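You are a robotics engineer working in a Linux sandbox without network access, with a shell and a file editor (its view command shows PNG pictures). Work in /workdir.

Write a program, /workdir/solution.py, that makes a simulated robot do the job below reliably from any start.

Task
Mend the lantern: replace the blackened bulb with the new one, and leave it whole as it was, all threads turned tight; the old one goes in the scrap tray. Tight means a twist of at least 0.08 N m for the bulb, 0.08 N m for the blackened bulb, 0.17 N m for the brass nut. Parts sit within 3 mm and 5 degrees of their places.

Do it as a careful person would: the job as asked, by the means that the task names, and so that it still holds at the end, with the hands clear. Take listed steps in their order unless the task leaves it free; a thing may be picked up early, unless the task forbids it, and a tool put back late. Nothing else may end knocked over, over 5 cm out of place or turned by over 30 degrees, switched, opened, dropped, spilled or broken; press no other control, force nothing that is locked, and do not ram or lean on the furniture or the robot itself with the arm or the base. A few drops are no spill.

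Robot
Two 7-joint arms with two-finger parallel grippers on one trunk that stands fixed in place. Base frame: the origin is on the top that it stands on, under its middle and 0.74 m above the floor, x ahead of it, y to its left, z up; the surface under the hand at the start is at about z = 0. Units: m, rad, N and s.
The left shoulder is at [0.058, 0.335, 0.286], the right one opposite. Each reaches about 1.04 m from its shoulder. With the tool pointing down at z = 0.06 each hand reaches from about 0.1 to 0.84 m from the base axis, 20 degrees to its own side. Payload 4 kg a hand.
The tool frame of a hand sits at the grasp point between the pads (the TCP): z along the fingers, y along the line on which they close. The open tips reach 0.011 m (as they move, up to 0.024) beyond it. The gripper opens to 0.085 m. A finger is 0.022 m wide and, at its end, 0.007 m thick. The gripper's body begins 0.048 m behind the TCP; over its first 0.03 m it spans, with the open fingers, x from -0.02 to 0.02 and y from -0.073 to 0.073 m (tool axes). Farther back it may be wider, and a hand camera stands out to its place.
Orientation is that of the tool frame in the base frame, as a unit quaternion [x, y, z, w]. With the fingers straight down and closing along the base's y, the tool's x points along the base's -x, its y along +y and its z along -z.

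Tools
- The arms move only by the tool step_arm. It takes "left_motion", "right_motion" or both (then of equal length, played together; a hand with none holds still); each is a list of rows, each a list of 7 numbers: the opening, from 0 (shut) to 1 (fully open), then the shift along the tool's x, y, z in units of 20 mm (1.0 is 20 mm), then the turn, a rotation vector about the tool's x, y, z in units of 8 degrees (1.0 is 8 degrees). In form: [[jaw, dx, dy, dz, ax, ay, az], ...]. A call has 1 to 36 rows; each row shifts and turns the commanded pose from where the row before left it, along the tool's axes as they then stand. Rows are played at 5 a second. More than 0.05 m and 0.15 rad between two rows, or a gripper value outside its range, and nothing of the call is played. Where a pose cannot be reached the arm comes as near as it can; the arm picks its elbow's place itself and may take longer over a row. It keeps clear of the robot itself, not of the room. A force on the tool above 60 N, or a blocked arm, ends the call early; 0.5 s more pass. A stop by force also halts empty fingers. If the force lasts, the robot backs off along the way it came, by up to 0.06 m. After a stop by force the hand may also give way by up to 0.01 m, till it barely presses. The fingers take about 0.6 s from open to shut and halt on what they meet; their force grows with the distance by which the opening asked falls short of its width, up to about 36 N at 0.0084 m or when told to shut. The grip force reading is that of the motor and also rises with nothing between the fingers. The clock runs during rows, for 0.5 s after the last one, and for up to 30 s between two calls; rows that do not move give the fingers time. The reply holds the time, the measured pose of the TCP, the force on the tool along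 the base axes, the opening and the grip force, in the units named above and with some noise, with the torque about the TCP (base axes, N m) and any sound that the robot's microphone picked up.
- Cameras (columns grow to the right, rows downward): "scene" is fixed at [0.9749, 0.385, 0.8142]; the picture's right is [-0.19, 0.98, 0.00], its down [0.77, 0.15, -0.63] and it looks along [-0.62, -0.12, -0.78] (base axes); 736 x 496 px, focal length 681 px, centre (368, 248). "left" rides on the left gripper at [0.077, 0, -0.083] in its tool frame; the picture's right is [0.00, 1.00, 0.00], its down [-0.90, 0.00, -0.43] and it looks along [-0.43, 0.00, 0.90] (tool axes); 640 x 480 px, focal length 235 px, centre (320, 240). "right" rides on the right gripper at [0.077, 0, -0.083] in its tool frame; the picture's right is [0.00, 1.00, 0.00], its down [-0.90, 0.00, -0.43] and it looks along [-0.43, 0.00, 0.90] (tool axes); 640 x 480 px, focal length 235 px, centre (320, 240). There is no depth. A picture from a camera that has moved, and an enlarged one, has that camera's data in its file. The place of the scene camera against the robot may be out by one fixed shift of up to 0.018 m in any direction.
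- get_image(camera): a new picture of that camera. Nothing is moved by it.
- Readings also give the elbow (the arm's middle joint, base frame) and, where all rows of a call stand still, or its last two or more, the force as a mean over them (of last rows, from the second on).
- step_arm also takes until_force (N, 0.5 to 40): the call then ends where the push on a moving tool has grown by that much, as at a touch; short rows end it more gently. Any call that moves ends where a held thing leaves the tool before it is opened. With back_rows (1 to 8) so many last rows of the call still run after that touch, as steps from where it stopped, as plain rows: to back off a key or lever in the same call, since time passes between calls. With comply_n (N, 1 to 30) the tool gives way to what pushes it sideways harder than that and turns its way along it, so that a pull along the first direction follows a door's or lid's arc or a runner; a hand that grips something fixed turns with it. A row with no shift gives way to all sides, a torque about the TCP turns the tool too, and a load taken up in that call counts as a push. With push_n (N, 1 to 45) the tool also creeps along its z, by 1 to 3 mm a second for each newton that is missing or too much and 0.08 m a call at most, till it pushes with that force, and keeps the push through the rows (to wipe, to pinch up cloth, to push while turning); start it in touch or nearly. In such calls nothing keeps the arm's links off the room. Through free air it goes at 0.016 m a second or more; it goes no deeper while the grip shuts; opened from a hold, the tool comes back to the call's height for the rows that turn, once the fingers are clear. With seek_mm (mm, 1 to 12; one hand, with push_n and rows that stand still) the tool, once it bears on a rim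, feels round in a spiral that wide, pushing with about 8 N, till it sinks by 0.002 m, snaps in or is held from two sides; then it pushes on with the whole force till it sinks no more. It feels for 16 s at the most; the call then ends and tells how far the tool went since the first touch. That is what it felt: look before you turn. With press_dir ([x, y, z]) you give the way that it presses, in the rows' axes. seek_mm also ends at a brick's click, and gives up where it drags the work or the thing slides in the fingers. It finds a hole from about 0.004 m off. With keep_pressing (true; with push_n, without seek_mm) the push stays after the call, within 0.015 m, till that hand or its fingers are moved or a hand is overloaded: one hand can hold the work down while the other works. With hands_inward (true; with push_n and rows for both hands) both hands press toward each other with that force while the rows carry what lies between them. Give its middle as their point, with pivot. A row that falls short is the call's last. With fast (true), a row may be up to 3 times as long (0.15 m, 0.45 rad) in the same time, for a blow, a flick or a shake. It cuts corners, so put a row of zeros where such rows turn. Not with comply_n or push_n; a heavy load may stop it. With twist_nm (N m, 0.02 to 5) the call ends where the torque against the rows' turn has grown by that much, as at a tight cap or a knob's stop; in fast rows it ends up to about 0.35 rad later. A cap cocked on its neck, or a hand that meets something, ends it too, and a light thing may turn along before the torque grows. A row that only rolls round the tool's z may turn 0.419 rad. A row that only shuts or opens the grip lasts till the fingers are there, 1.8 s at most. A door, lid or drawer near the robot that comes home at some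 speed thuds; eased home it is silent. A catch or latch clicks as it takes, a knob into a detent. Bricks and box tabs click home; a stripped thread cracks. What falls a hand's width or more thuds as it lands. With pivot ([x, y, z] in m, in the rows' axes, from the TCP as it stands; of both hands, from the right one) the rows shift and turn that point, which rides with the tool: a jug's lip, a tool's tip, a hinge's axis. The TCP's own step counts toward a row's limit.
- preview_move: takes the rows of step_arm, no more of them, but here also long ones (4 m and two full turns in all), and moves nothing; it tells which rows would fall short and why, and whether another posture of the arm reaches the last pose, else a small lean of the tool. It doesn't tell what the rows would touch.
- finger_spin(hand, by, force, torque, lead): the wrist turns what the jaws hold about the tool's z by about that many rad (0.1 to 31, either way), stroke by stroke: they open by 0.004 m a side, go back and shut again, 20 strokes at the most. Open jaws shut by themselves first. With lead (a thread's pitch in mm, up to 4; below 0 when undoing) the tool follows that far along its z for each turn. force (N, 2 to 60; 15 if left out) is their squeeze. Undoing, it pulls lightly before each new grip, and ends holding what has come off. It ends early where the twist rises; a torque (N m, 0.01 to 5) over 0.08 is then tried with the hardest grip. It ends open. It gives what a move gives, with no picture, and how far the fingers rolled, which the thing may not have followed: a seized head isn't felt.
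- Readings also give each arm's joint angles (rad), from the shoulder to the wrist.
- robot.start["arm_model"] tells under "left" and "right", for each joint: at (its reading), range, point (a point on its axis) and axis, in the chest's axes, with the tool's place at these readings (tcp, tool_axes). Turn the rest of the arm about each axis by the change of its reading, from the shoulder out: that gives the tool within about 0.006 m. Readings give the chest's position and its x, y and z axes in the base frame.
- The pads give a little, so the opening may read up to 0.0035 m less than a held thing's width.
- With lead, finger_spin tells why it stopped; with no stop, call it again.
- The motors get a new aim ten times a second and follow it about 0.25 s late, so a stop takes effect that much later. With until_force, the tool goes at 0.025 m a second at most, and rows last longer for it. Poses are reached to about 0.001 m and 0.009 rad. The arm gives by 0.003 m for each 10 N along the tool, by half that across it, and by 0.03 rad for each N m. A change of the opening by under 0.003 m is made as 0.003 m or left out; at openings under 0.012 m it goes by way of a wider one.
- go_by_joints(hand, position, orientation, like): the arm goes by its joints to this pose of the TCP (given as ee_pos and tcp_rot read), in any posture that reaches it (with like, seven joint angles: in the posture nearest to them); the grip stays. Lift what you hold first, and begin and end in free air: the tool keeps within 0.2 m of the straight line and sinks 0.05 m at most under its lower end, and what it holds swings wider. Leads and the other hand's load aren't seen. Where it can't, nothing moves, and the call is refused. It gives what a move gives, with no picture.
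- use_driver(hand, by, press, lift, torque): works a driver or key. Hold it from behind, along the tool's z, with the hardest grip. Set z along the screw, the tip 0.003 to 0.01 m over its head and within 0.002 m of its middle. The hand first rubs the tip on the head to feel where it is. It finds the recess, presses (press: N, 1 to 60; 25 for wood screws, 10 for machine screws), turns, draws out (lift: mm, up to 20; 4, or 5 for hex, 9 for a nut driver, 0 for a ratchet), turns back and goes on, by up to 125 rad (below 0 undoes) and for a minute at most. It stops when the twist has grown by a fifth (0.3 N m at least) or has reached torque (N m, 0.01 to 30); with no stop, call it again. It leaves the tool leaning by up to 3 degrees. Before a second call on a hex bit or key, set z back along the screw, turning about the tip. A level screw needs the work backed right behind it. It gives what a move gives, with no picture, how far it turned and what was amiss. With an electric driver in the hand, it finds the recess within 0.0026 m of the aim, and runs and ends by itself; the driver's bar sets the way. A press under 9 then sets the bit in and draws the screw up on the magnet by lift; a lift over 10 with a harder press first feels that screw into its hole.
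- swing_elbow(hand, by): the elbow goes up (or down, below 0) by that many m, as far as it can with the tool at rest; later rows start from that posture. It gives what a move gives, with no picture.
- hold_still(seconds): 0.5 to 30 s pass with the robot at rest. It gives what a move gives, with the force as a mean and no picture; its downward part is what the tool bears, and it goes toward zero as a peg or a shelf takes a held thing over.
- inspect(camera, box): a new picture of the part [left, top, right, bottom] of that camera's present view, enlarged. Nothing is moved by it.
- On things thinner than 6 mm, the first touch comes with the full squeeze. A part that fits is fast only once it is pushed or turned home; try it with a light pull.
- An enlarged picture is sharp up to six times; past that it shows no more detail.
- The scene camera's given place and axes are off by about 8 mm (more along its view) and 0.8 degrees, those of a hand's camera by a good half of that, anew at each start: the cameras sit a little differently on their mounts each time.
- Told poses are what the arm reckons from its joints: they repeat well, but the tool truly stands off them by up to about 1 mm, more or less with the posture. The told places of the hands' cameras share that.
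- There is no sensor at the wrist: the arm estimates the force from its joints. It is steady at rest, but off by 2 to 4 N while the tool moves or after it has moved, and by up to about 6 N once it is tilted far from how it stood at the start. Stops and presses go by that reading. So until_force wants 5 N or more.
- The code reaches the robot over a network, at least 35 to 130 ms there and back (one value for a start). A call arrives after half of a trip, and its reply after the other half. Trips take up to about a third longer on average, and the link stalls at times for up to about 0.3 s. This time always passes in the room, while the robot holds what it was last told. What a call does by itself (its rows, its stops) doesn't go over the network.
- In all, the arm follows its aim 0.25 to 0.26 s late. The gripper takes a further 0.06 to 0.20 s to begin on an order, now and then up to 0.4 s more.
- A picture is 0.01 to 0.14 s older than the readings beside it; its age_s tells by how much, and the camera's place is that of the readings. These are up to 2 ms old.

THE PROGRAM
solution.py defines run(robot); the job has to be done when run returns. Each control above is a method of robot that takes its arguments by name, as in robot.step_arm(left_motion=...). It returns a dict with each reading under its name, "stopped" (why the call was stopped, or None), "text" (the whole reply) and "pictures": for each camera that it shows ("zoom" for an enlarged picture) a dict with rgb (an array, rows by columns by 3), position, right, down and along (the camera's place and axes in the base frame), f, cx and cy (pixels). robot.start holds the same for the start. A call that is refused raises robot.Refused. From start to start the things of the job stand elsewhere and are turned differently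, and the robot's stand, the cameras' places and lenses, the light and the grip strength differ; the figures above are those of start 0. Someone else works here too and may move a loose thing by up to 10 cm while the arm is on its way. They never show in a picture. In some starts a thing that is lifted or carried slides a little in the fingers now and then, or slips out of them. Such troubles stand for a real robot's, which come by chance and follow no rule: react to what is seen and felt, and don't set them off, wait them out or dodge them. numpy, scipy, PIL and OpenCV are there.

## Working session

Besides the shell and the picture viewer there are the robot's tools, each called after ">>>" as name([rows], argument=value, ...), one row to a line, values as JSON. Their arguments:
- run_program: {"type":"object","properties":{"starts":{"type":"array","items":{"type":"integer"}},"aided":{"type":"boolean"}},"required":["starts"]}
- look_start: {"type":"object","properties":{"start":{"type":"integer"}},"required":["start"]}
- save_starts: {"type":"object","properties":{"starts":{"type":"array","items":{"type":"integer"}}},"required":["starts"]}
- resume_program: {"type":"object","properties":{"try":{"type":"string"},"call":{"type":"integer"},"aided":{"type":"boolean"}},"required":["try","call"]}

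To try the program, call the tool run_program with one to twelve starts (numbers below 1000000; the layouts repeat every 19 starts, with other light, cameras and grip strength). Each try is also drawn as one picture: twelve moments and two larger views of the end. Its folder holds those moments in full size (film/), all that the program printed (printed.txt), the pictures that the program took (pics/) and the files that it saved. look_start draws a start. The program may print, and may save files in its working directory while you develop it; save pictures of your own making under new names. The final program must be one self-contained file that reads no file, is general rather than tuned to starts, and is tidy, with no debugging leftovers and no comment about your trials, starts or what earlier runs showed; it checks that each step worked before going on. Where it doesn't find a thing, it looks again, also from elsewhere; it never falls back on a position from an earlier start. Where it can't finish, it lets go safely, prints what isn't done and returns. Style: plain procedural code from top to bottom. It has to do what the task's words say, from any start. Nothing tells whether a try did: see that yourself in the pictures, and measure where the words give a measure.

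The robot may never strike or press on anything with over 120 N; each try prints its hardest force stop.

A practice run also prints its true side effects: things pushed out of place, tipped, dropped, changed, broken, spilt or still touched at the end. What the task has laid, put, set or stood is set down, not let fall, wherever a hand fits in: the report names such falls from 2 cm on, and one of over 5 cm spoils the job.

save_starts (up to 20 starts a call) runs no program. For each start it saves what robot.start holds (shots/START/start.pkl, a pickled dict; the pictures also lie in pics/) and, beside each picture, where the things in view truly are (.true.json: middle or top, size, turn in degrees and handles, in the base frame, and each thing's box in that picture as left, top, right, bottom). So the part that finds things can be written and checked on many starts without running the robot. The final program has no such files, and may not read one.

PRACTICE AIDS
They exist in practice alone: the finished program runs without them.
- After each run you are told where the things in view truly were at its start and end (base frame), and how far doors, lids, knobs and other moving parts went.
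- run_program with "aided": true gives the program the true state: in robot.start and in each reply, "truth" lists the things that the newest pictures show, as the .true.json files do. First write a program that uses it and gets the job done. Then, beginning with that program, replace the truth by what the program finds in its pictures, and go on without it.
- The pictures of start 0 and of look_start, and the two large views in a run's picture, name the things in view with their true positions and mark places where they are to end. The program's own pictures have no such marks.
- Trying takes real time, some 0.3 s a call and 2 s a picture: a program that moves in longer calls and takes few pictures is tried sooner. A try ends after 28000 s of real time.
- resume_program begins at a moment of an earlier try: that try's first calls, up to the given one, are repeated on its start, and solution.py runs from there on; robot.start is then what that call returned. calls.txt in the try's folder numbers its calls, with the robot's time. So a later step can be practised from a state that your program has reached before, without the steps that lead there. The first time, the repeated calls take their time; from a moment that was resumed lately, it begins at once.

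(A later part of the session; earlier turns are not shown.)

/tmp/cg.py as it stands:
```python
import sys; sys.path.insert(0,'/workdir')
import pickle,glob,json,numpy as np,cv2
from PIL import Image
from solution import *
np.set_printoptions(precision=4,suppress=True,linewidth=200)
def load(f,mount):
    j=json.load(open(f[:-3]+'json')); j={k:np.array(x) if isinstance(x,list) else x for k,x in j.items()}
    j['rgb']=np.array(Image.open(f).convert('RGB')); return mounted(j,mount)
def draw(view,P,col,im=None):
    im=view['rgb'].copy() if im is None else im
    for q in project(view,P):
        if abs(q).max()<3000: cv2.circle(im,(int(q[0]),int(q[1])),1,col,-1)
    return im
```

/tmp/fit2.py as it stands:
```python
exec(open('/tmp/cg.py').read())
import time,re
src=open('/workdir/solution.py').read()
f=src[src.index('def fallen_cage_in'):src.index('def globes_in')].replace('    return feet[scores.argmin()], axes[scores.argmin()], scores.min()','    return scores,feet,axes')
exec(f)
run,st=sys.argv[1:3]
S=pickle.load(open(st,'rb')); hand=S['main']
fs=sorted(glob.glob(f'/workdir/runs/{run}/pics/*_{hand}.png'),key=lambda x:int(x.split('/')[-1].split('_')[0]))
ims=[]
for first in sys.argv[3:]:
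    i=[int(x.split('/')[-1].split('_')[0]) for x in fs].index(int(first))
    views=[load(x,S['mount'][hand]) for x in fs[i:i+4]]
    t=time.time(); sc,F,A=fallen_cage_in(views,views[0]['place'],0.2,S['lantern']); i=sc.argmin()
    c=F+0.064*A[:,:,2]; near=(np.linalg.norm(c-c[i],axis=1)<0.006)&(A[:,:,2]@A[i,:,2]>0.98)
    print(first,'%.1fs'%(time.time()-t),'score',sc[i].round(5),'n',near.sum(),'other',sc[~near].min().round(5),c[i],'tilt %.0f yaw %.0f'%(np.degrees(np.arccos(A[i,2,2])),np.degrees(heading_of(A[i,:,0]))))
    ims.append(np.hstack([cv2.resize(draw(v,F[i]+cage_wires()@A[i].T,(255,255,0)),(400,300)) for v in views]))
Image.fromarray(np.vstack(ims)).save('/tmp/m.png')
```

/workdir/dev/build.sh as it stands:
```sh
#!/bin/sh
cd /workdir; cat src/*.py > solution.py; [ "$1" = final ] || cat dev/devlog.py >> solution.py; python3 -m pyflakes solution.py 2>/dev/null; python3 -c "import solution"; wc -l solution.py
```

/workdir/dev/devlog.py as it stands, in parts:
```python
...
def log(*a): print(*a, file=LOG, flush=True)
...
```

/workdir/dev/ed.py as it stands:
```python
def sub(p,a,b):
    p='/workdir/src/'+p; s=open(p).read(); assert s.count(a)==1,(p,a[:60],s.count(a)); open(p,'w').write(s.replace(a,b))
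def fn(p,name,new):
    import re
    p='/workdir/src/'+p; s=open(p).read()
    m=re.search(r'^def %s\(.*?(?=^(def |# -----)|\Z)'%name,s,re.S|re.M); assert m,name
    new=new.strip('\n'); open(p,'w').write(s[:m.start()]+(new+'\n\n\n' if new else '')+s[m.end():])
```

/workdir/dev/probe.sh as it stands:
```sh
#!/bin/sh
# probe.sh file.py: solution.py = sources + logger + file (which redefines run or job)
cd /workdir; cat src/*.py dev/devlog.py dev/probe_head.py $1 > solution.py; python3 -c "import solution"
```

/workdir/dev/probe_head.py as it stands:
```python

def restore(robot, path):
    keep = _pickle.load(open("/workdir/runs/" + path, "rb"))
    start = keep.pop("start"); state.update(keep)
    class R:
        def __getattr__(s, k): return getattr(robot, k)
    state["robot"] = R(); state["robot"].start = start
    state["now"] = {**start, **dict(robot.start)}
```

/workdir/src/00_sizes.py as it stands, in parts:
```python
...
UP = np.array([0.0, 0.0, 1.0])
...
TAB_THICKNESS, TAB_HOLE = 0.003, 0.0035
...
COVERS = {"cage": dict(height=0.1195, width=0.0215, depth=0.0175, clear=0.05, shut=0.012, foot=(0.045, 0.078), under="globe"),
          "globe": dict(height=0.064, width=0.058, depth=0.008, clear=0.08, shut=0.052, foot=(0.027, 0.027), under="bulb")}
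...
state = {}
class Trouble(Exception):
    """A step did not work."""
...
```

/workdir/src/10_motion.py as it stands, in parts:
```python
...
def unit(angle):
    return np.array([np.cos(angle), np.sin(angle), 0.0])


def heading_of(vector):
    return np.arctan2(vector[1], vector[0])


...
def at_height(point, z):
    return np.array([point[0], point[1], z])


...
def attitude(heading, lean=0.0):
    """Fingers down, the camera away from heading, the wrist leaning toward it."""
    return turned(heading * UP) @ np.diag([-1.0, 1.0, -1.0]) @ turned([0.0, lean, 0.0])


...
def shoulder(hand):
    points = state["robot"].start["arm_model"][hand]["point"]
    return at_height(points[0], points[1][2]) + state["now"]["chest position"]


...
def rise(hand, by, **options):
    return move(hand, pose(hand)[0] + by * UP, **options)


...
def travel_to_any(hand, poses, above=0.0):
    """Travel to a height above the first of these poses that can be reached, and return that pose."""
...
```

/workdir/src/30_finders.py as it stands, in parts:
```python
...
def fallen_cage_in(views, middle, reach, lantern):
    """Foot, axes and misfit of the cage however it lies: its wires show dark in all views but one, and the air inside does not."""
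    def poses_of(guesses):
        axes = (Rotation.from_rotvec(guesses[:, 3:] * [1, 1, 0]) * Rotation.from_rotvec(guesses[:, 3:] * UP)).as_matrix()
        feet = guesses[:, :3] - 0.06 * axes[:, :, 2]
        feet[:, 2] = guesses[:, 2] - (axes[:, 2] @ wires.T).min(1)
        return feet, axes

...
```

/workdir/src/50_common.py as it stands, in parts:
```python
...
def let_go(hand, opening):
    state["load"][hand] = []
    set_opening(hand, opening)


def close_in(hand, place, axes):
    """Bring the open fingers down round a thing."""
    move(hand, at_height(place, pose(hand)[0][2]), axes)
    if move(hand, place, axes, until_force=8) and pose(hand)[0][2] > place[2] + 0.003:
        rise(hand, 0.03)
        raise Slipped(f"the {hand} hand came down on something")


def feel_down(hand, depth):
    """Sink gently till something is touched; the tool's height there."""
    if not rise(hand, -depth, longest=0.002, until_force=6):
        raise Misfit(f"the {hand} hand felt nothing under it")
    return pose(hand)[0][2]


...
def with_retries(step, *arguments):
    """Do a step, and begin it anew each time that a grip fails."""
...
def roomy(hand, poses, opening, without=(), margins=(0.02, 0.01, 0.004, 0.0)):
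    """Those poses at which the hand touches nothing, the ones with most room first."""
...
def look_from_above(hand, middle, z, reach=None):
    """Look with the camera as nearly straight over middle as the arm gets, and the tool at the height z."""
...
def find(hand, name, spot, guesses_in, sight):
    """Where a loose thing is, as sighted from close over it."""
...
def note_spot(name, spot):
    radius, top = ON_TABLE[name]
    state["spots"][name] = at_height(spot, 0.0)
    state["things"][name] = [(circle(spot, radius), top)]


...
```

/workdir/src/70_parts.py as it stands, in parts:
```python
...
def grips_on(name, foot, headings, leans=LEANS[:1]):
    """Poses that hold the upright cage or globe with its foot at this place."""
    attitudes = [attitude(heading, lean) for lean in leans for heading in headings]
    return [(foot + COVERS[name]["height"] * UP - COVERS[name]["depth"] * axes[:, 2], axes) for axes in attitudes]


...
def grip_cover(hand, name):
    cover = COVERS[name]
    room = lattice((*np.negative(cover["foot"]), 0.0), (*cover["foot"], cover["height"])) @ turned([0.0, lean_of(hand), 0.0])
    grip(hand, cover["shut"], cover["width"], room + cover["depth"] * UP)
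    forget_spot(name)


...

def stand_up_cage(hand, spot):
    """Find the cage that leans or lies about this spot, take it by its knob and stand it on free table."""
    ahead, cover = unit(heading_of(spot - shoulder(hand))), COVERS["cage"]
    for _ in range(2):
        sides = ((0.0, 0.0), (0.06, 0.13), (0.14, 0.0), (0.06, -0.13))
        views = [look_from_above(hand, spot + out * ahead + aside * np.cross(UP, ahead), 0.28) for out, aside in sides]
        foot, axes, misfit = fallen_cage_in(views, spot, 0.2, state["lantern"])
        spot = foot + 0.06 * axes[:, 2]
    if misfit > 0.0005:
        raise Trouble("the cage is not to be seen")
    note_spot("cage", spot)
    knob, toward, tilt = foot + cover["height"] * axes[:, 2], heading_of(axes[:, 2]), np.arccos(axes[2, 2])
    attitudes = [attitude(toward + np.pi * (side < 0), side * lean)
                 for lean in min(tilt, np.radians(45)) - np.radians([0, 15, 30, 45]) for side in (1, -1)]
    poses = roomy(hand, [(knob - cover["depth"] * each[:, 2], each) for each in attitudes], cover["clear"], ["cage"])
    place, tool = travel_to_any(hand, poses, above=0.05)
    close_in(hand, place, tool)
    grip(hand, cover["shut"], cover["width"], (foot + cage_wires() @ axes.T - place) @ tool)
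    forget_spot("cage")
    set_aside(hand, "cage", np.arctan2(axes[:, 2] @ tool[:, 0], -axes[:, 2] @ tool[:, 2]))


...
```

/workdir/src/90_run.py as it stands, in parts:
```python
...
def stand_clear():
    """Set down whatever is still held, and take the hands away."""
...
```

```bash
cd /workdir; cut -c1-220 runs/043_start161/log.txt | grep -v "no reach" | sed -n '9,26p'; cat > /tmp/p161.py <<'E'

def tip_over(hand, turns, where):
    let_go(hand, 0.05)
    spot = find(hand, "the cage", at_height(state["spots"]["cage"], TAB_THICKNESS / 2), cages_in, sight_cage)
    h = heading_of(shoulder(hand) - spot)
    close_in(hand, *travel_to_any(hand, roomy(hand, grips_on("cage", at_height(spot, 0), h + np.array([1.57, -1.57, 2, -2, 1.1, -1.1]), [np.radians(-30)]), 0.05, ["cage"]), 0.03))
    grip_cover(hand, "cage")
    rise(hand, 0.06)
    travel_to_any(hand, [(at_height(where, 0.12), attitude(h + t, np.radians(62))) for t in turns])
    feel_down(hand, 0.12)
    let_go(hand, 0.06); note_spot("cage", where + [0.03, -0.03, 0]); rise(hand, 0.1)

def run(robot):
    restore(robot, "038_start161/state_406_put_back_cage.pkl")
    hand = "right"; state["opening"][hand] = 0.05
    note_spot("cage", np.array([0.49, -0.6, 0.0]))
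    stand_up_cage(hand, np.array([0.49, -0.6, 0.0]))
    log("#### tip"); tip_over(hand, [0.8, 0.5, 0.2, 1.1, 0], np.array([0.55, -0.72, 0]))
    log("#### recover")
    with_retries(put_back_cage)
    stand_clear()
E
dev/probe.sh /tmp/p161.py
```

```text
  = fallen_cage_in ([ 0.505  -0.6788  0.0187], [[ 0.497  -0.8631 -0.09  ] [ 0.8403  0.5046 -0.1983] [ 0.2166  0.0229  0.976 ]], 0.00004)
420 try_travel<travel_to_any<look_from_above r t1010 440.4 -641.6 279.6 y141 l0 F[ 2 -1 -1] M-0.06 w50.3/0 e-6 q[-0.8  0.5 -0.1  1.3  0.1  1.3 -0.1]
421 pic {nut0 [ 239 -316   64] y-171 t0}
423 try_travel<travel_to_any<look_from_above r t1012 549.4 -578.9 281.3 y153 l0 F[1 0 0] M-0.08 w50.3/0 e-10 q[-0.6  0.6 -0.2  1.1  0.1  1.4 -0.1]
424 pic
426 try_travel<travel_to_any<look_from_above r t1014 581.3 -736.2 278.6 y142 l18 F[ 1 -1  1] M-0.19 w50.3/0 e-8 q[-0.7  0.7 -0.2  1.1  0.1  1.1 -0.1]
427 pic {nut0 [ 256 -461   64] y46 t0}
429 try_travel<travel_to_any<look_from_above r t1016 431.9 -773.6 281.2 y130 l0 F[ 1 -1  0] M-0.08 w50.3/0 e-6 q[-0.9  0.7 -0.1  1.   0.1  1.5 -0. ]
430 pic
  = fallen_cage_in ([ 0.506  -0.6791  0.0177], [[ 0.5119 -0.8529 -0.1021] [ 0.8302  0.5218 -0.1962] [ 0.2206  0.0157  0.9752]], 0.00003)
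432 try_travel<travel_to_any<stand_up_cage r t1024 491.9 -705.5 199.9 y62 l12 F[ 1  1 -1] M-0.20 w50.3/0 e1 q[-0.8  0.8  0.1  1.1 -0.3  1.4 -1.1]
433 close_in<stand_up_cage r t1026 492.8 -705.7 199.1 y63 l13 F[-1 -1 -1] M-0.34 w50.3/0 e1
434 close_in<stand_up_cage r t1028 491.6 -706.1 151.4 y62 l13 F[ 1 -2 -2] M-0.01 w50.3/0 e1
435 set_opening<grip<stand_up_cage r t1029 491.5 -706.2 151.7 y62 l13 F[ 1 -2 -2] M0.01 w21.5/36 e1 {cage [ 499 -691   80] y-121 t13 hand[-0.2  0.1 73.7]}
437 try_travel<travel_to_any<set_aside r t1030 490.8 -705.6 184.7 y62 l13 F[ 2 -1 -3] M-0.08 w21.5/37 e1 q[-0.8  0.8  0.1  1.1 -0.3  1.3 -1.1] {cage [ 499 -691  113] y-121 t12 hand[-0.3 -0.3 73.6]} {old [ 502 -547   21] 
438 try_travel<travel_to_any<set_aside r t1033 516.8 -788.9 172.7 y135 l0 F[ 1 -1 -2] M-0.06 w21.5/36 e-7 q[-0.8  0.9 -0.1  0.8  0.1  1.4 -0. ] {cage [ 517 -788   98] y-49 t0 hand[-0.1 -0.6 74.7]}
439 feel_down<set_aside<stand_up_cage r t1038 516.4 -788.7 138.2 y135 l0 F[ 2 -2 -1] M-0.10 w21.5/36 e-8 !row 21 (right hand): force {cage [ 516 -788   64] y-49 t0 hand[-0.4 -0.  74.2]}
440 set_opening<let_go<leave r t1039 516.4 -788.7 138.1 y135 l0 F[ 2 -3 -1] M-0.11 w50.3/0 e-8
```

>>> resume_program(try="037_start161", call=472, aided=true)

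```text
start 161: the program crashed; ended at 1122 s after 107 calls; force stops 0; side effects: none; picture: runs/044_start161/film.png
truly, at the start (base frame, m): glass globe middle [0.247, -0.389, 0.103], turned -45.0 degrees; wire cage middle [0.247, -0.389, 0.12], turned -45.0 degrees; bulb middle [0.21, -0.576, 0.016], turned -37.0 degrees; brass nut middle [0.201, -0.342, 0.067], turned -45.0 degrees; brass nut middle [0.294, -0.436, 0.067], turned -45.0 degrees; blackened bulb middle [0.247, -0.389, 0.098], turned -45.0 degrees; scrap tray top [0.517, -0.557, 0.004], turned 155.0 degrees; leaflet middle [0.394, -0.202, 0.133], turned -48.0 degrees; scrap tray middle [0.517, -0.557, 0.015], turned -25.0 degrees; bulb block middle [0.405, -0.649, 0.012], turned -48.0 degrees
truly, at the end (base frame, m): glass globe middle [0.247, -0.388, 0.103], turned 40.0 degrees; wire cage middle [0.618, -0.704, 0.042], turned -72.0 degrees; bulb middle [0.247, -0.389, 0.098], turned -31.0 degrees; brass nut middle [0.256, -0.461, 0.064], turned 46.0 degrees; blackened bulb middle [0.502, -0.547, 0.021], turned -70.0 degrees; scrap tray top [0.518, -0.555, 0.004], turned 156.0 degrees; bulb block middle [0.405, -0.648, 0.012], turned -48.0 degrees; scrap tray middle [0.518, -0.555, 0.015], turned -24.0 degrees; leaflet middle [0.394, -0.202, 0.133], turned -48.0 degrees
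Traceback (most recent call last):
  File "solution.py", line 1470, in put_back_cage
    spot = find(hand, "the cage", spot, cages_in, sight_cage)
  File "solution.py", line 1759, in wrapped
    try: r = f(*a, **k)
             ~^^^^^^^^^
  File "solution.py", line 824, in find
    raise Trouble(f"{name} is not to be seen")
<run_path>.Trouble: the cage is not to be seen

During handling of the above exception, another exception occurred:

Traceback (most recent call last):
  File "solution.py", line 1806, in run
    with_retries(put_back_cage)
    ~~~~~~~~~~~~^^^^^^^^^^^^^^^
  File "solution.py", line 777, in with_retries
    return step(*arguments)
  File "solution.py", line 1771, in wrapped
    try: return f(*a, **k)
                ~^^^^^^^^^
  File "solution.py", line 1472, in put_back_cage
    stand_up_cage(hand, spot)
    ~~~~~~~~~~~~~^^^^^^^^^^^^
  File "solution.py", line 1436, in stand_up_cage
    raise Trouble("the cage is not to be seen")
<run_path>.Trouble: the cage is not to be seen
```

```bash
cd /workdir; cut -c1-220 runs/044_start161/log.txt | grep -v "no reach" | sed -n '/#### recover/,$p' | tail -32; ls runs/044_start161/pics/*_right.png | tail -8 | xargs -n1 basename | tr '\n' ' '; a=$(ls runs/044_start161/pics/*_right.png | tail -8 | xargs -n1 basename | cut -d_ -f1 | sed -n '1p;5p'); python3 /tmp/fit2.py 044_start161 runs/038_start161/state_406_put_back_cage.pkl $a
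```

```text
476 pic {nut0 [ 256 -461   64] y46 t0}
  RAISE sight_cage Slipped('the cage is not where it should be')
478 try_travel<travel_to_any<look_from_above r t1086 579.6 -749.8 185.3 y-137 l0 F[ 1  2 -2] M-0.23 w50.3/0 e-26 q[-0.8  1.  -0.5  0.6  0.4  1.5  1.3]
479 try_travel<travel_to_any<look_from_above r t1089 583.0 -751.0 279.2 y141 l18 F[ 1 -1  0] M-0.14 w50.3/0 e-12 q[-0.8  0.7 -0.2  1.   0.2  1.1 -0.1]
480 pic
482 try_travel<travel_to_any<look_from_above r t1092 488.5 -676.7 240.7 y141 l0 F[ 2 -2  0] M-0.13 w50.3/0 e-12 q[-0.8  0.6 -0.3  1.2  0.2  1.3 -0.1]
483 pic
485 try_travel<travel_to_any<look_from_above r t1096 612.1 -776.4 340.2 y141 l18 F[ 1 -1 -1] M-0.17 w50.3/0 e-14 q[-0.7  0.8 -0.2  0.6  0.2  1.5 -0.1]
486 pic
488 try_travel<travel_to_any<reach_over r t1101 293.0 -742.8 173.1 y-166 l0 F[1 1 0] M-0.18 w50.3/0 e-16 q[-1.4  0.6 -0.5  1.6  0.3  1.   1.1]
489 pic
  RAISE sight_cage Slipped('the cage is not where it should be')
  RAISE find Trouble('the cage is not to be seen')
491 try_travel<travel_to_any<look_from_above r t1104 520.5 -701.7 280.3 y141 l0 F[ 2  0 -2] M-0.20 w50.3/0 e-12 q[-0.8  0.7 -0.2  0.9  0.1  1.5 -0.1]
492 pic {nut0 [ 239 -316   64] y-171 t0}
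494 try_travel<travel_to_any<look_from_above r t1105 666.7 -662.2 280.3 y152 l18 F[ 0 -1 -1] M-0.05 w50.3/0 e-14 q[-0.6  0.8 -0.3  0.9  0.2  1.2 -0.1]
495 pic {nut0 [ 256 -461   64] y46 t0}
497 try_travel<travel_to_any<look_from_above r t1107 651.0 -808.1 279.9 y141 l18 F[0 0 0] M-0.07 w50.3/0 e-17 q[-0.7  1.  -0.2  0.3  0.2  1.5 -0. ]
498 pic
500 try_travel<travel_to_any<look_from_above r t1109 513.3 -852.8 280.5 y131 l18 F[ 2  0 -2] M-0.34 w50.3/0 e-12 q[-0.9  0.7 -0.2  0.9  0.2  1.2 -0.1]
501 pic
  = fallen_cage_in ([ 0.6415 -0.6946 -0.0169], [[-0.9098  0.3656  0.1964] [-0.3743 -0.9273 -0.0075] [ 0.1794 -0.0803  0.9805]], 0.00425)
503 try_travel<travel_to_any<look_from_above r t1116 589.4 -654.3 279.4 y148 l1 F[ 1 -1  0] M-0.12 w50.3/0 e-14 q[-0.6  0.8 -0.2  0.7  0.2  1.6 -0.1]
504 pic
506 try_travel<travel_to_any<look_from_above r t1118 738.0 -614.1 279.8 y157 l18 F[ 1 -3 -1] M-0.10 w50.3/0 e-17 q[-0.5  0.9 -0.3  0.6  0.2  1.3 -0.1]
507 pic
509 try_travel<travel_to_any<look_from_above r t1120 598.6 -677.8 281.2 y147 l0 F[ 0 -2 -1] M-0.19 w50.3/0 e-16 q[-0.6  0.9 -0.2  0.5  0.2  1.7 -0.1]
510 pic
512 try_travel<travel_to_any<look_from_above r t1121 583.3 -802.2 279.2 y138 l18 F[ 1  0 -2] M-0.23 w50.3/0 e-12 q[-0.8  0.8 -0.2  0.8  0.2  1.2 -0.1]
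513 pic
  = fallen_cage_in ([ 0.678  -0.687   0.0481], [[-0.0011 -0.2979 -0.9546] [-0.2012  0.9351 -0.2916] [ 0.9795  0.1917 -0.061 ]], 0.00262)
  RAISE put_back_cage Trouble('the cage is not to be seen') ['wrapped', 'put_back_cage', 'stand_up_cage']
613_right.png 616_right.png 619_right.png 622_right.png 625_right.png 628_right.png 631_right.png 634_right.png 613 5.5s score 0.00433 n 6 other 0.00456 [ 0.6527 -0.6978  0.051 ] tilt 11 yaw -158
625 4.6s score 0.0028 n 27 other 0.00285 [ 0.6171 -0.7065  0.0473] tilt 94 yaw -90
```

View /tmp/m.png

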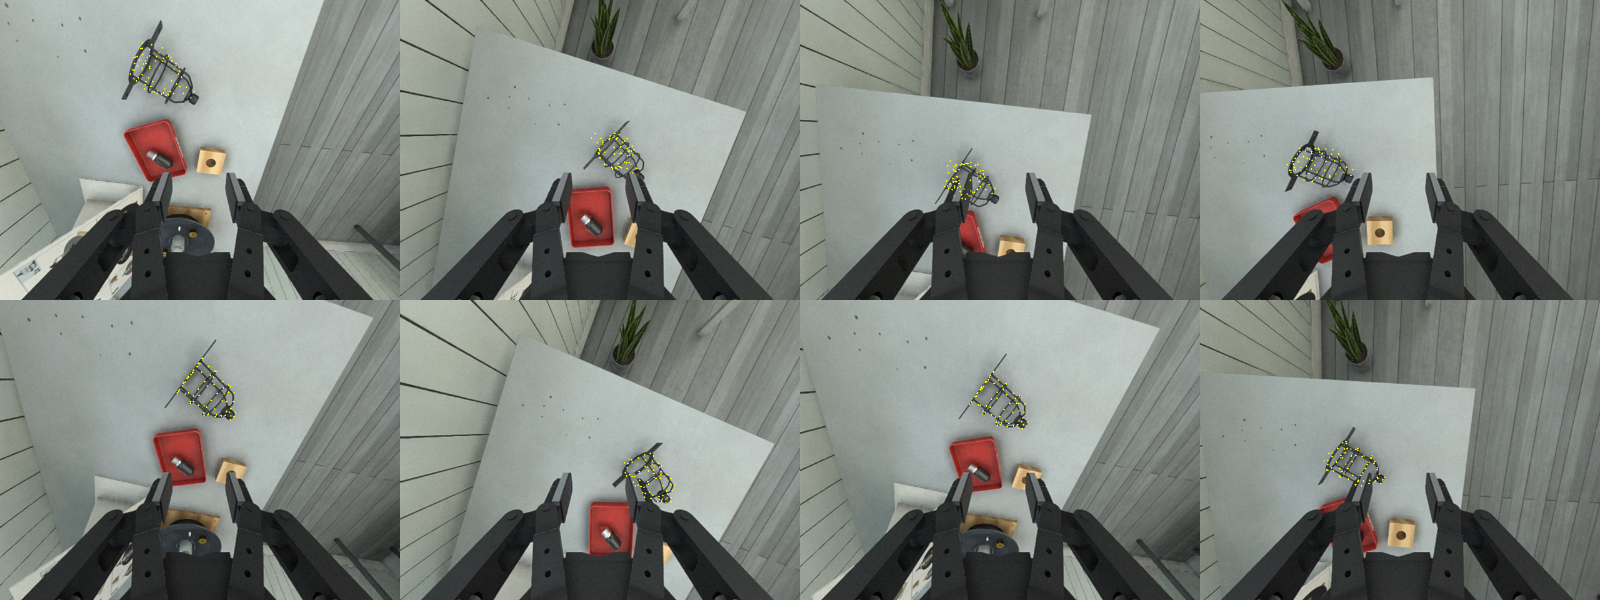

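```bash
cd /workdir; python3 - <<'E'
import sys; sys.path.insert(0,'dev')
from ed import *
sub('30_finders.py','feet[:, 2] = guesses[:, 2] - (axes','feet[:, 2] = np.abs(guesses[:, 2]) - (axes')
sub('70_parts.py','''    ahead, cover = unit(heading_of(spot - shoulder(hand))), COVERS["cage"]
    for _ in range(2):
        sides = ((0.0, 0.0), (0.06, 0.13), (0.14, 0.0), (0.06, -0.13))
        views = [look_from_above(hand, spot + out * ahead + aside * np.cross(UP, ahead), 0.28) for out, aside in sides]
        foot, axes, misfit = fallen_cage_in(views, spot, 0.2, state["lantern"])
        spot = foot + 0.06 * axes[:, 2]
    if misfit > 0.0005:
        raise Trouble("the cage is not to be seen")
    note_spot("cage", spot)
''','''    foot, axes = find_fallen_cage(hand, spot)
    cover = COVERS["cage"]
''')
sub('70_parts.py','''def stand_up_cage(hand, spot):
    """Find the cage that leans or lies about this spot, take it by its knob and stand it on free table."""
''','''def find_fallen_cage(hand, spot):
    """Foot and axes of the cage that leans or lies about this spot, from a row of views."""
    for _ in range(3):
        across = unit(heading_of(spot - shoulder(hand)) + np.pi / 2)
        views = [look_from_above(hand, spot + aside * across, 0.3) for aside in (-0.15, -0.05, 0.05, 0.15)]
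        foot, axes, misfit = fallen_cage_in(views, spot, 0.2, state["lantern"])
        spot = foot + 0.06 * axes[:, 2]
        if misfit < 0.0004:
            note_spot("cage", spot)
            return foot, axes
    raise Trouble("the cage is not to be seen")


def stand_up_cage(hand, spot):
    """Take the fallen cage by its knob and stand it on free table."""
''')
E
dev/build.sh final; python3 /tmp/fit2.py 044_start161 runs/038_start161/state_406_put_back_cage.pkl 613 625;  dev/probe.sh /tmp/p161.py
```

```text
1709 solution.py
613 3.1s score 0.00462 n 19 other 0.00481 [ 0.6178 -0.7057  0.0394] tilt 94 yaw -72
625 3.0s score 0.00285 n 26 other 0.00302 [ 0.6171 -0.7057  0.0407] tilt 93 yaw 108
```

>>> resume_program(try="037_start161", call=472, aided=true)

```text
start 161: the program ran to its end; ended at 1334 s after 254 calls; force stops 0; side effects: none; picture: runs/045_start161/film.png
truly, at the start (base frame, m): glass globe middle [0.247, -0.389, 0.103], turned -45.0 degrees; wire cage middle [0.247, -0.389, 0.12], turned -45.0 degrees; bulb middle [0.21, -0.576, 0.016], turned -37.0 degrees; brass nut middle [0.201, -0.342, 0.067], turned -45.0 degrees; brass nut middle [0.294, -0.436, 0.067], turned -45.0 degrees; blackened bulb middle [0.247, -0.389, 0.098], turned -45.0 degrees; scrap tray top [0.517, -0.557, 0.004], turned 155.0 degrees; leaflet middle [0.394, -0.202, 0.133], turned -48.0 degrees; scrap tray middle [0.517, -0.557, 0.015], turned -25.0 degrees; bulb block middle [0.405, -0.649, 0.012], turned -48.0 degrees
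truly, at the end (base frame, m): glass globe middle [0.247, -0.388, 0.103], turned 40.0 degrees; wire cage middle [0.248, -0.389, 0.12], turned 135.0 degrees; bulb middle [0.247, -0.389, 0.098], turned -31.0 degrees; brass nut middle [0.239, -0.316, 0.064], turned -171.0 degrees; brass nut middle [0.256, -0.461, 0.064], turned 46.0 degrees; blackened bulb middle [0.502, -0.547, 0.021], turned -70.0 degrees; scrap tray top [0.518, -0.555, 0.004], turned 156.0 degrees; leaflet middle [0.394, -0.202, 0.133], turned -48.0 degrees; scrap tray middle [0.518, -0.555, 0.015], turned -24.0 degrees; bulb block middle [0.405, -0.648, 0.012], turned -48.0 degrees
Trying again: the right hand missed its grip.
Trying again: the cage did not stand upright.
Trying again: the cage did not stand upright.
```

```bash
cd /workdir; cut -c1-240 runs/045_start161/log.txt | grep -v "no reach" | sed -n '/#### recover/,$p' | grep -v "look_from_above\|pic$" | head -90
```

```text
#### recover
## put_back_cage at call 454 t1063
455 keep_elbow_up<mind_posture<travel_to_any r t1066 551.0 -718.9 122.4 y-162 l62 F[ 0 -4 -3] M0.24 w59.7/0 e-10 q[-1.2  1.  -0.2  1.6 -1.3  1.   2.4] !right hand out of reach, approached as far as the arm can: row 1
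460 set_opening<let_go<put_back_cage r t1072 173.0 -368.2 239.9 y163 l0 F[ 1  1 -1] M-0.20 w49.5/0 e16
462 try_travel<travel_to_any<reach_over r t1076 581.3 -749.1 181.6 y-138 l0 F[0 0 1] M-0.20 w49.5/0 e-23 q[-0.8  1.  -0.4  0.6  0.3  1.5  1.3]
463 try_travel<travel_to_any<reach_over r t1077 579.2 -750.4 175.7 y-139 l0 F[2 0 0] M-0.15 w49.5/0 e-23 q[-0.8  1.  -0.4  0.6  0.3  1.5  1.3]
  RAISE sight_cage Slipped('the cage is not where it should be')
476 try_travel<travel_to_any<reach_over r t1094 508.8 -463.5 173.7 y-94 l0 F[ 0 -1 -2] M-0.12 w49.5/0 e-24 q[-0.7  0.6 -0.7  1.6  0.4  1.1  1.4]
  RAISE sight_cage Slipped('the cage is not where it should be')
  RAISE find Trouble('the cage is not to be seen')
480 pic {nut0 [ 256 -461   64] y46 t0}
483 pic {nut0 [ 239 -316   64] y-171 t0}
  = fallen_cage_in ([ 0.6656 -0.6834  0.0736], [[ 0.3656 -0.4429 -0.8187] [-0.9225 -0.2893 -0.2554] [-0.1237  0.8486 -0.5143]], 0.00010)
491 try_travel<travel_to_any<stand_up_cage r t1115 555.7 -717.6 190.6 y17 l45 F[ 0 -4 -5] M0.12 w49.5/0 e-5 q[-1.1  0.7 -0.1  1.5 -0.9  0.9 -1.3]
492 try_travel<travel_to_any<stand_up_cage r t1116 555.8 -717.9 74.3 y17 l45 F[ 0 -4 -2] M0.22 w49.5/0 e-9 q[-1.1  0.9 -0.2  1.5 -1.   0.8 -1. ]
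493 close_in<stand_up_cage<put_back_cage r t1117 555.8 -717.7 74.7 y17 l45 F[-1 -3 -2] M0.17 w49.5/0 e-9
494 close_in<stand_up_cage<put_back_cage r t1120 556.2 -718.2 24.8 y18 l45 F[-2 -1 -2] M-0.04 w49.5/0 e-12 {cage [ 621 -699   42] y-70 t111 hand[-60.   -1.2  35.6]}
495 set_opening<grip<stand_up_cage r t1121 556.2 -718.4 25.3 y17 l45 F[-1 -3 -1] M-0.04 w11.7/0 e-11 {cage [ 638 -694   42] y-74 t93 hand[-72.5  -1.   48. ]}
  RAISE put_back_cage Slipped('the right hand missed its grip') ['wrapped', 'put_back_cage', 'stand_up_cage', 'grip']
496 _run_code<_run_module_as_main r t1122 556.2 -718.3 25.3 y17 l45 F[-1 -3  0] M-0.07 w12.1/1 e-11 q[-1.1  1.  -0.2  1.5 -1.   0.7 -0.9]
## put_back_cage at call 496 t1122
501 set_opening<let_go<put_back_cage r t1132 174.8 -364.6 240.3 y162 l0 F[ 2 -1  0] M-0.14 w49.5/0 e15
503 try_travel<travel_to_any<reach_over r t1136 617.9 -696.8 183.2 y86 l0 F[ 1 -2  0] M-0.21 w49.5/0 e-13 q[-0.6  1.  -0.2  0.6  0.2  1.5 -1.1]
504 try_travel<travel_to_any<reach_over r t1137 616.7 -699.0 175.5 y86 l0 F[ 0 -1 -1] M-0.24 w49.5/0 e-12 q[-0.6  1.  -0.2  0.7  0.2  1.5 -1.1]
  RAISE sight_cage Slipped('the cage is not where it should be')
511 try_travel<travel_to_any<reach_over r t1143 569.2 -567.2 182.7 y174 l1 F[ 0 -2  0] M-0.13 w49.5/0 e-22 q[-0.7  0.8 -0.5  1.2  0.4  1.2  0.1]
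512 try_travel<travel_to_any<reach_over r t1144 570.7 -566.8 174.9 y174 l0 F[ 2 -2  0] M-0.11 w49.5/0 e-22 q[-0.7  0.8 -0.5  1.2  0.4  1.2  0.1]
  RAISE sight_cage Slipped('the cage is not where it should be')
518 try_travel<travel_to_any<reach_over r t1150 553.1 -575.4 175.0 y134 l0 F[1 0 0] M-0.27 w49.5/0 e-15 q[-0.6  0.7 -0.3  1.3  0.2  1.2 -0.5]
  = tab_holes_in None
521 try_travel<travel_to_any<reach_over r t1151 553.6 -575.0 183.1 y134 l0 F[1 0 0] M-0.18 w49.5/0 e-15 q[-0.6  0.7 -0.3  1.3  0.2  1.2 -0.5]
522 try_travel<travel_to_any<reach_over r t1153 546.1 -569.3 182.8 y126 l0 F[2 0 0] M-0.14 w49.5/0 e-13 q[-0.6  0.7 -0.3  1.3  0.2  1.2 -0.6]
523 try_travel<travel_to_any<reach_over r t1154 546.4 -569.2 175.0 y126 l0 F[ 2 -1  1] M-0.05 w49.5/0 e-13 q[-0.6  0.7 -0.3  1.3  0.2  1.1 -0.6]
  = tab_holes_in None
  RAISE sight_cage Slipped('the cage is not where it should be')
530 try_travel<travel_to_any<reach_over r t1165 330.8 -712.0 174.6 y22 l0 F[ 1 -2 -1] M-0.13 w49.5/0 e0 q[-0.9  0.5  0.1  1.6 -0.   1.  -1.8]
  RAISE sight_cage Slipped('the cage is not where it should be')
  RAISE find Trouble('the cage is not to be seen')
534 pic {nut0 [ 256 -461   64] y46 t0}
537 pic {nut0 [ 239 -316   64] y-171 t0}
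  = fallen_cage_in ([ 0.7018 -0.6755  0.0434], [[ 0.2843  0.0043 -0.9587] [-0.9385 -0.2033 -0.2793] [-0.1961  0.9791 -0.0537]], 0.00015)
545 try_travel<travel_to_any<stand_up_cage r t1184 576.6 -710.9 190.7 y16 l45 F[ 0 -3 -2] M-0.02 w49.5/0 e-17 q[-1.2  0.8 -0.4  1.5 -0.7  0.8 -1.4]
546 try_travel<travel_to_any<stand_up_cage r t1186 575.7 -711.9 98.9 y16 l45 F[-1 -4 -1] M0.19 w49.5/0 e-21 q[-1.2  0.9 -0.4  1.5 -0.7  0.6 -1.3]
547 close_in<stand_up_cage<put_back_cage r t1186 575.1 -712.6 98.5 y16 l45 F[ 0 -2 -2] M0.09 w49.5/0 e-21
548 close_in<stand_up_cage<put_back_cage r t1189 575.6 -712.1 49.8 y16 l45 F[-2 -3 -2] M0.03 w49.5/0 e-24
549 set_opening<grip<stand_up_cage r t1190 575.6 -712.3 50.0 y16 l45 F[-1 -3 -2] M0.04 w21.5/40 e-24 {cage [ 642 -691   42] y-72 t93 hand[-43.4   2.   55.1]}
551 try_travel<travel_to_any<set_aside r t1192 575.7 -712.5 85.2 y16 l45 F[ 0 -2 -2] M-0.03 w11.7/0 e-22 q[-1.2  1.  -0.4  1.5 -0.8  0.6 -1.2] !row 1 (right hand): the held thing left the tool {cage [ 651 -699   42] y-69 t92 hand[-23.   -8.
552 set_opening<let_go<leave r t1193 575.7 -712.6 85.0 y16 l45 F[ 0 -2 -2] M-0.05 w49.5/0 e-22 {cage [ 652 -701   42] y-69 t93 hand[-23.4 -10.4  84.5]}
553 leave<set_aside<stand_up_cage r t1194 575.2 -712.8 134.5 y16 l45 F[ 0 -2 -3] M0.00 w49.5/0 e-19
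  RAISE put_back_cage Slipped('the cage did not stand upright') ['wrapped', 'put_back_cage']
554 _run_code<_run_module_as_main r t1196 575.6 -712.8 134.9 y16 l45 F[ 1 -2 -2] M0.00 w49.5/0 e-19 q[-1.2  0.9 -0.4  1.5 -0.7  0.7 -1.3]
## put_back_cage at call 554 t1196
559 set_opening<let_go<put_back_cage r t1205 174.0 -366.2 240.6 y163 l0 F[ 1 -2 -1] M-0.09 w49.5/0 e26
561 try_travel<travel_to_any<reach_over r t1209 586.7 -710.1 185.9 y-164 l0 F[ 1 -1 -2] M0.00 w49.5/0 e-32 q[-0.8  1.  -0.6  0.8  0.5  1.5  0.7]
562 try_travel<travel_to_any<reach_over r t1210 587.1 -710.1 175.2 y-163 l0 F[ 1 -1 -1] M-0.10 w49.5/0 e-32 q[-0.8  1.  -0.6  0.8  0.5  1.5  0.7]
  RAISE sight_cage Slipped('the cage is not where it should be')
569 try_travel<travel_to_any<reach_over r t1218 554.7 -574.9 182.8 y142 l0 F[ 0 -1 -1] M-0.04 w49.5/0 e-20 q[-0.7  0.7 -0.5  1.3  0.3  1.2 -0.4]
570 try_travel<travel_to_any<reach_over r t1218 555.1 -573.6 175.7 y142 l0 F[ 0  0 -1] M-0.12 w49.5/0 e-20 q[-0.7  0.7 -0.5  1.3  0.3  1.2 -0.4]
  = tab_holes_in None
573 try_travel<travel_to_any<reach_over r t1220 554.2 -573.3 183.4 y142 l0 F[ 0 -1 -1] M-0.26 w49.5/0 e-20 q[-0.7  0.7 -0.5  1.3  0.3  1.2 -0.4]
574 try_travel<travel_to_any<reach_over r t1221 544.2 -570.2 183.5 y126 l0 F[ 2 -1  0] M-0.21 w49.5/0 e-18 q[-0.7  0.7 -0.4  1.3  0.3  1.2 -0.7]
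575 try_travel<travel_to_any<reach_over r t1222 544.8 -569.1 175.4 y126 l0 F[0 0 0] M-0.11 w49.5/0 e-18 q[-0.7  0.7 -0.4  1.3  0.3  1.2 -0.7]
  = tab_holes_in None
  RAISE sight_cage Slipped('the cage is not where it should be')
582 try_travel<travel_to_any<reach_over r t1228 550.7 -575.6 183.9 y130 l0 F[ 1 -2  0] M-0.10 w49.5/0 e-19 q[-0.7  0.7 -0.4  1.3  0.3  1.2 -0.6]
583 try_travel<travel_to_any<reach_over r t1229 552.8 -573.4 175.1 y130 l0 F[ 3 -2  1] M-0.08 w49.5/0 e-19 q[-0.7  0.7 -0.4  1.3  0.3  1.2 -0.6]
  = tab_holes_in None
586 try_travel<travel_to_any<reach_over r t1231 553.3 -573.1 183.3 y130 l0 F[1 0 0] M-0.27 w49.5/0 e-19 q[-0.7  0.7 -0.4  1.3  0.3  1.2 -0.6]
587 try_travel<travel_to_any<reach_over r t1231 547.8 -571.3 183.9 y130 l0 F[ 1 -1 -1] M-0.16 w49.5/0 e-19 q[-0.7  0.7 -0.4  1.3  0.3  1.2 -0.6]
588 try_travel<travel_to_any<reach_over r t1232 549.4 -570.9 174.7 y130 l1 F[1 0 0] M-0.06 w49.5/0 e-19 q[-0.7  0.7 -0.4  1.3  0.3  1.2 -0.6]
  = tab_holes_in None
  RAISE sight_cage Slipped('the cage is not where it should be')
595 try_travel<travel_to_any<reach_over r t1243 503.2 -444.5 181.5 y-102 l0 F[ 2  0 -1] M-0.12 w49.5/0 e-34 q[-0.8  0.7 -1.   1.6  0.6  1.1  1.1]
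596 try_travel<travel_to_any<reach_over r t1244 504.1 -443.0 175.4 y-102 l0 F[ 1 -2 -1] M-0.16 w49.5/0 e-34 q[-0.8  0.7 -0.9  1.6  0.6  1.1  1.1]
  RAISE sight_cage Slipped('the cage is not where it should be')
  RAISE find Trouble('the cage is not to be seen')
598 keep_elbow_up<mind_posture<travel_to_any r t1246 503.9 -443.2 175.4 y-102 l0 F[ 0  0 -1] M-0.12 w49.5/0 e-15 q[-0.5  0.5 -0.4  1.7  0.3  1.   1.4] !right hand out of reach, approached as far as the arm can: row 1
602 pic {nut0 [ 256 -461   64] y46 t0}
605 pic {nut0 [ 239 -316   64] y-171 t0}
  = fallen_cage_in ([ 0.7109 -0.6797  0.0448], [[-0.318  -0.1112 -0.9415] [ 0.8374  0.4326 -0.334 ] [ 0.4445 -0.8947 -0.0445]], 0.00007)
613 try_travel<travel_to_any<stand_up_cage r t1265 587.4 -724.0 190.6 y20 l45 F[-2 -2 -2] M-0.18 w49.5/0 e4 q[-0.9  0.8  0.1  1.3 -1.   1.1 -1.2]
614 try_travel<travel_to_any<stand_up_cage r t1266 586.4 -723.5 102.4 y20 l45 F[-1 -3 -3] M0.13 w49.5/0 e3 q[-0.9  0.9  0.1  1.4 -1.1  1.  -1.1]
615 close_in<stand_up_cage<put_back_cage r t1267 587.1 -723.0 102.0 y19 l45 F[-1 -2 -2] M-0.15 w49.5/0 e3
616 close_in<stand_up_cage<put_back_cage r t1270 587.1 -724.6 51.9 y20 l45 F[-1 -4 -2] M0.10 w49.5/0 e1
617 set_opening<grip<stand_up_cage r t1271 587.1 -724.8 52.0 y19 l45 F[ 0 -4 -2] M0.07 w21.5/40 e1 {cage [ 652 -701   42] y-69 t92 hand[-41.7   1.   56. ]}
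619 try_travel<travel_to_any<set_aside r t1273 586.6 -725.2 84.1 y20 l45 F[ 0 -4 -3] M0.10 w21.5/41 e2 q[-0.9  1.   0.1  1.4 -1.1  0.9 -1. ] {cage [ 652 -701   65] y-74 t82 hand[-35.7   1.1  62.9]}
620 try_travel<travel_to_any<set_aside r t1279 546.9 -786.4 176.1 y-132 l47 F[-1 -2 -4] M-0.13 w21.5/40 e-26 q[-1.2  1.3 -0.4  0.5 -0.4  1.7  1.8] {cage [ 562 -770  108] y112 t11 hand[-35.    0.2  62.5]}
621 try_travel<travel_to_any<set_aside r t1280 547.2 -786.0 165.8 y-132 l47 F[-1 -4 -2] M-0.05 w21.5/41 e-26 q[-1.2  1.3 -0.4  0.5 -0.4  1.7  1.8] {cage [ 563 -770   97] y112 t11 hand[-35.4   1.   63.1]}
622 feel_down<set_aside<stand_up_cage r t1284 548.1 -784.8 139.3 y-132 l48 F[-2 -2 -4] M-0.13 w21.5/40 e-26 !row 18 (right hand): force {cage [ 563 -769   71] y112 t10 hand[-35.8   0.7  62.1]}
623 set_opening<let_go<leave r t1286 547.1 -785.8 139.0 y-132 l48 F[-2 -3 -4] M-0.08 w49.5/0 e-25 {cage [ 573 -761   64] y112 t0 hand[-31.2   2.8  77. ]}
```

View /workdir/runs/045_start161/film.png

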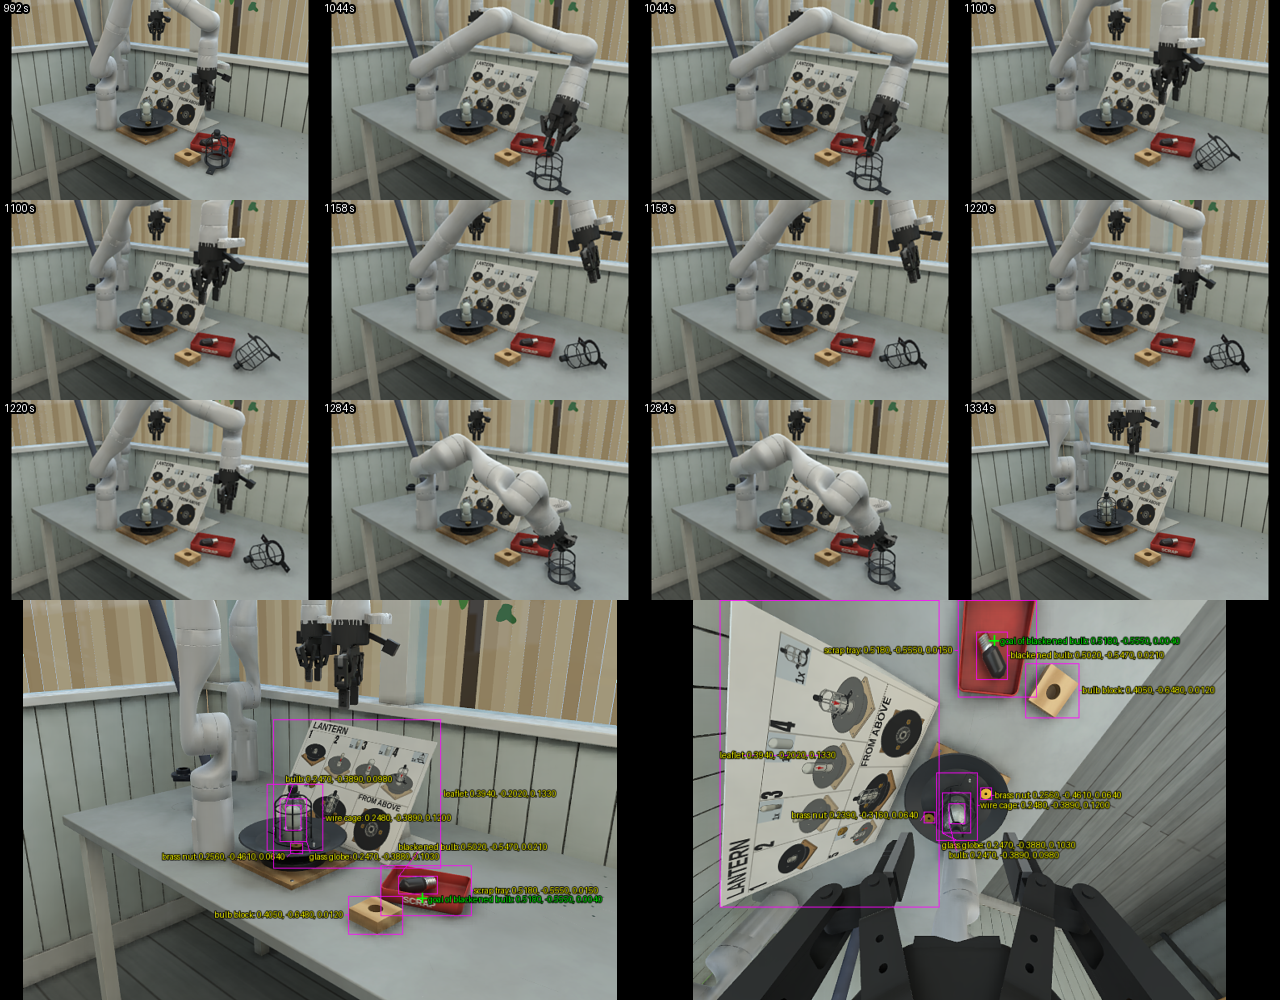

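```bash
cd /workdir; cp -r src old/src_046; dev/build.sh
```

```text
1784 solution.py
```

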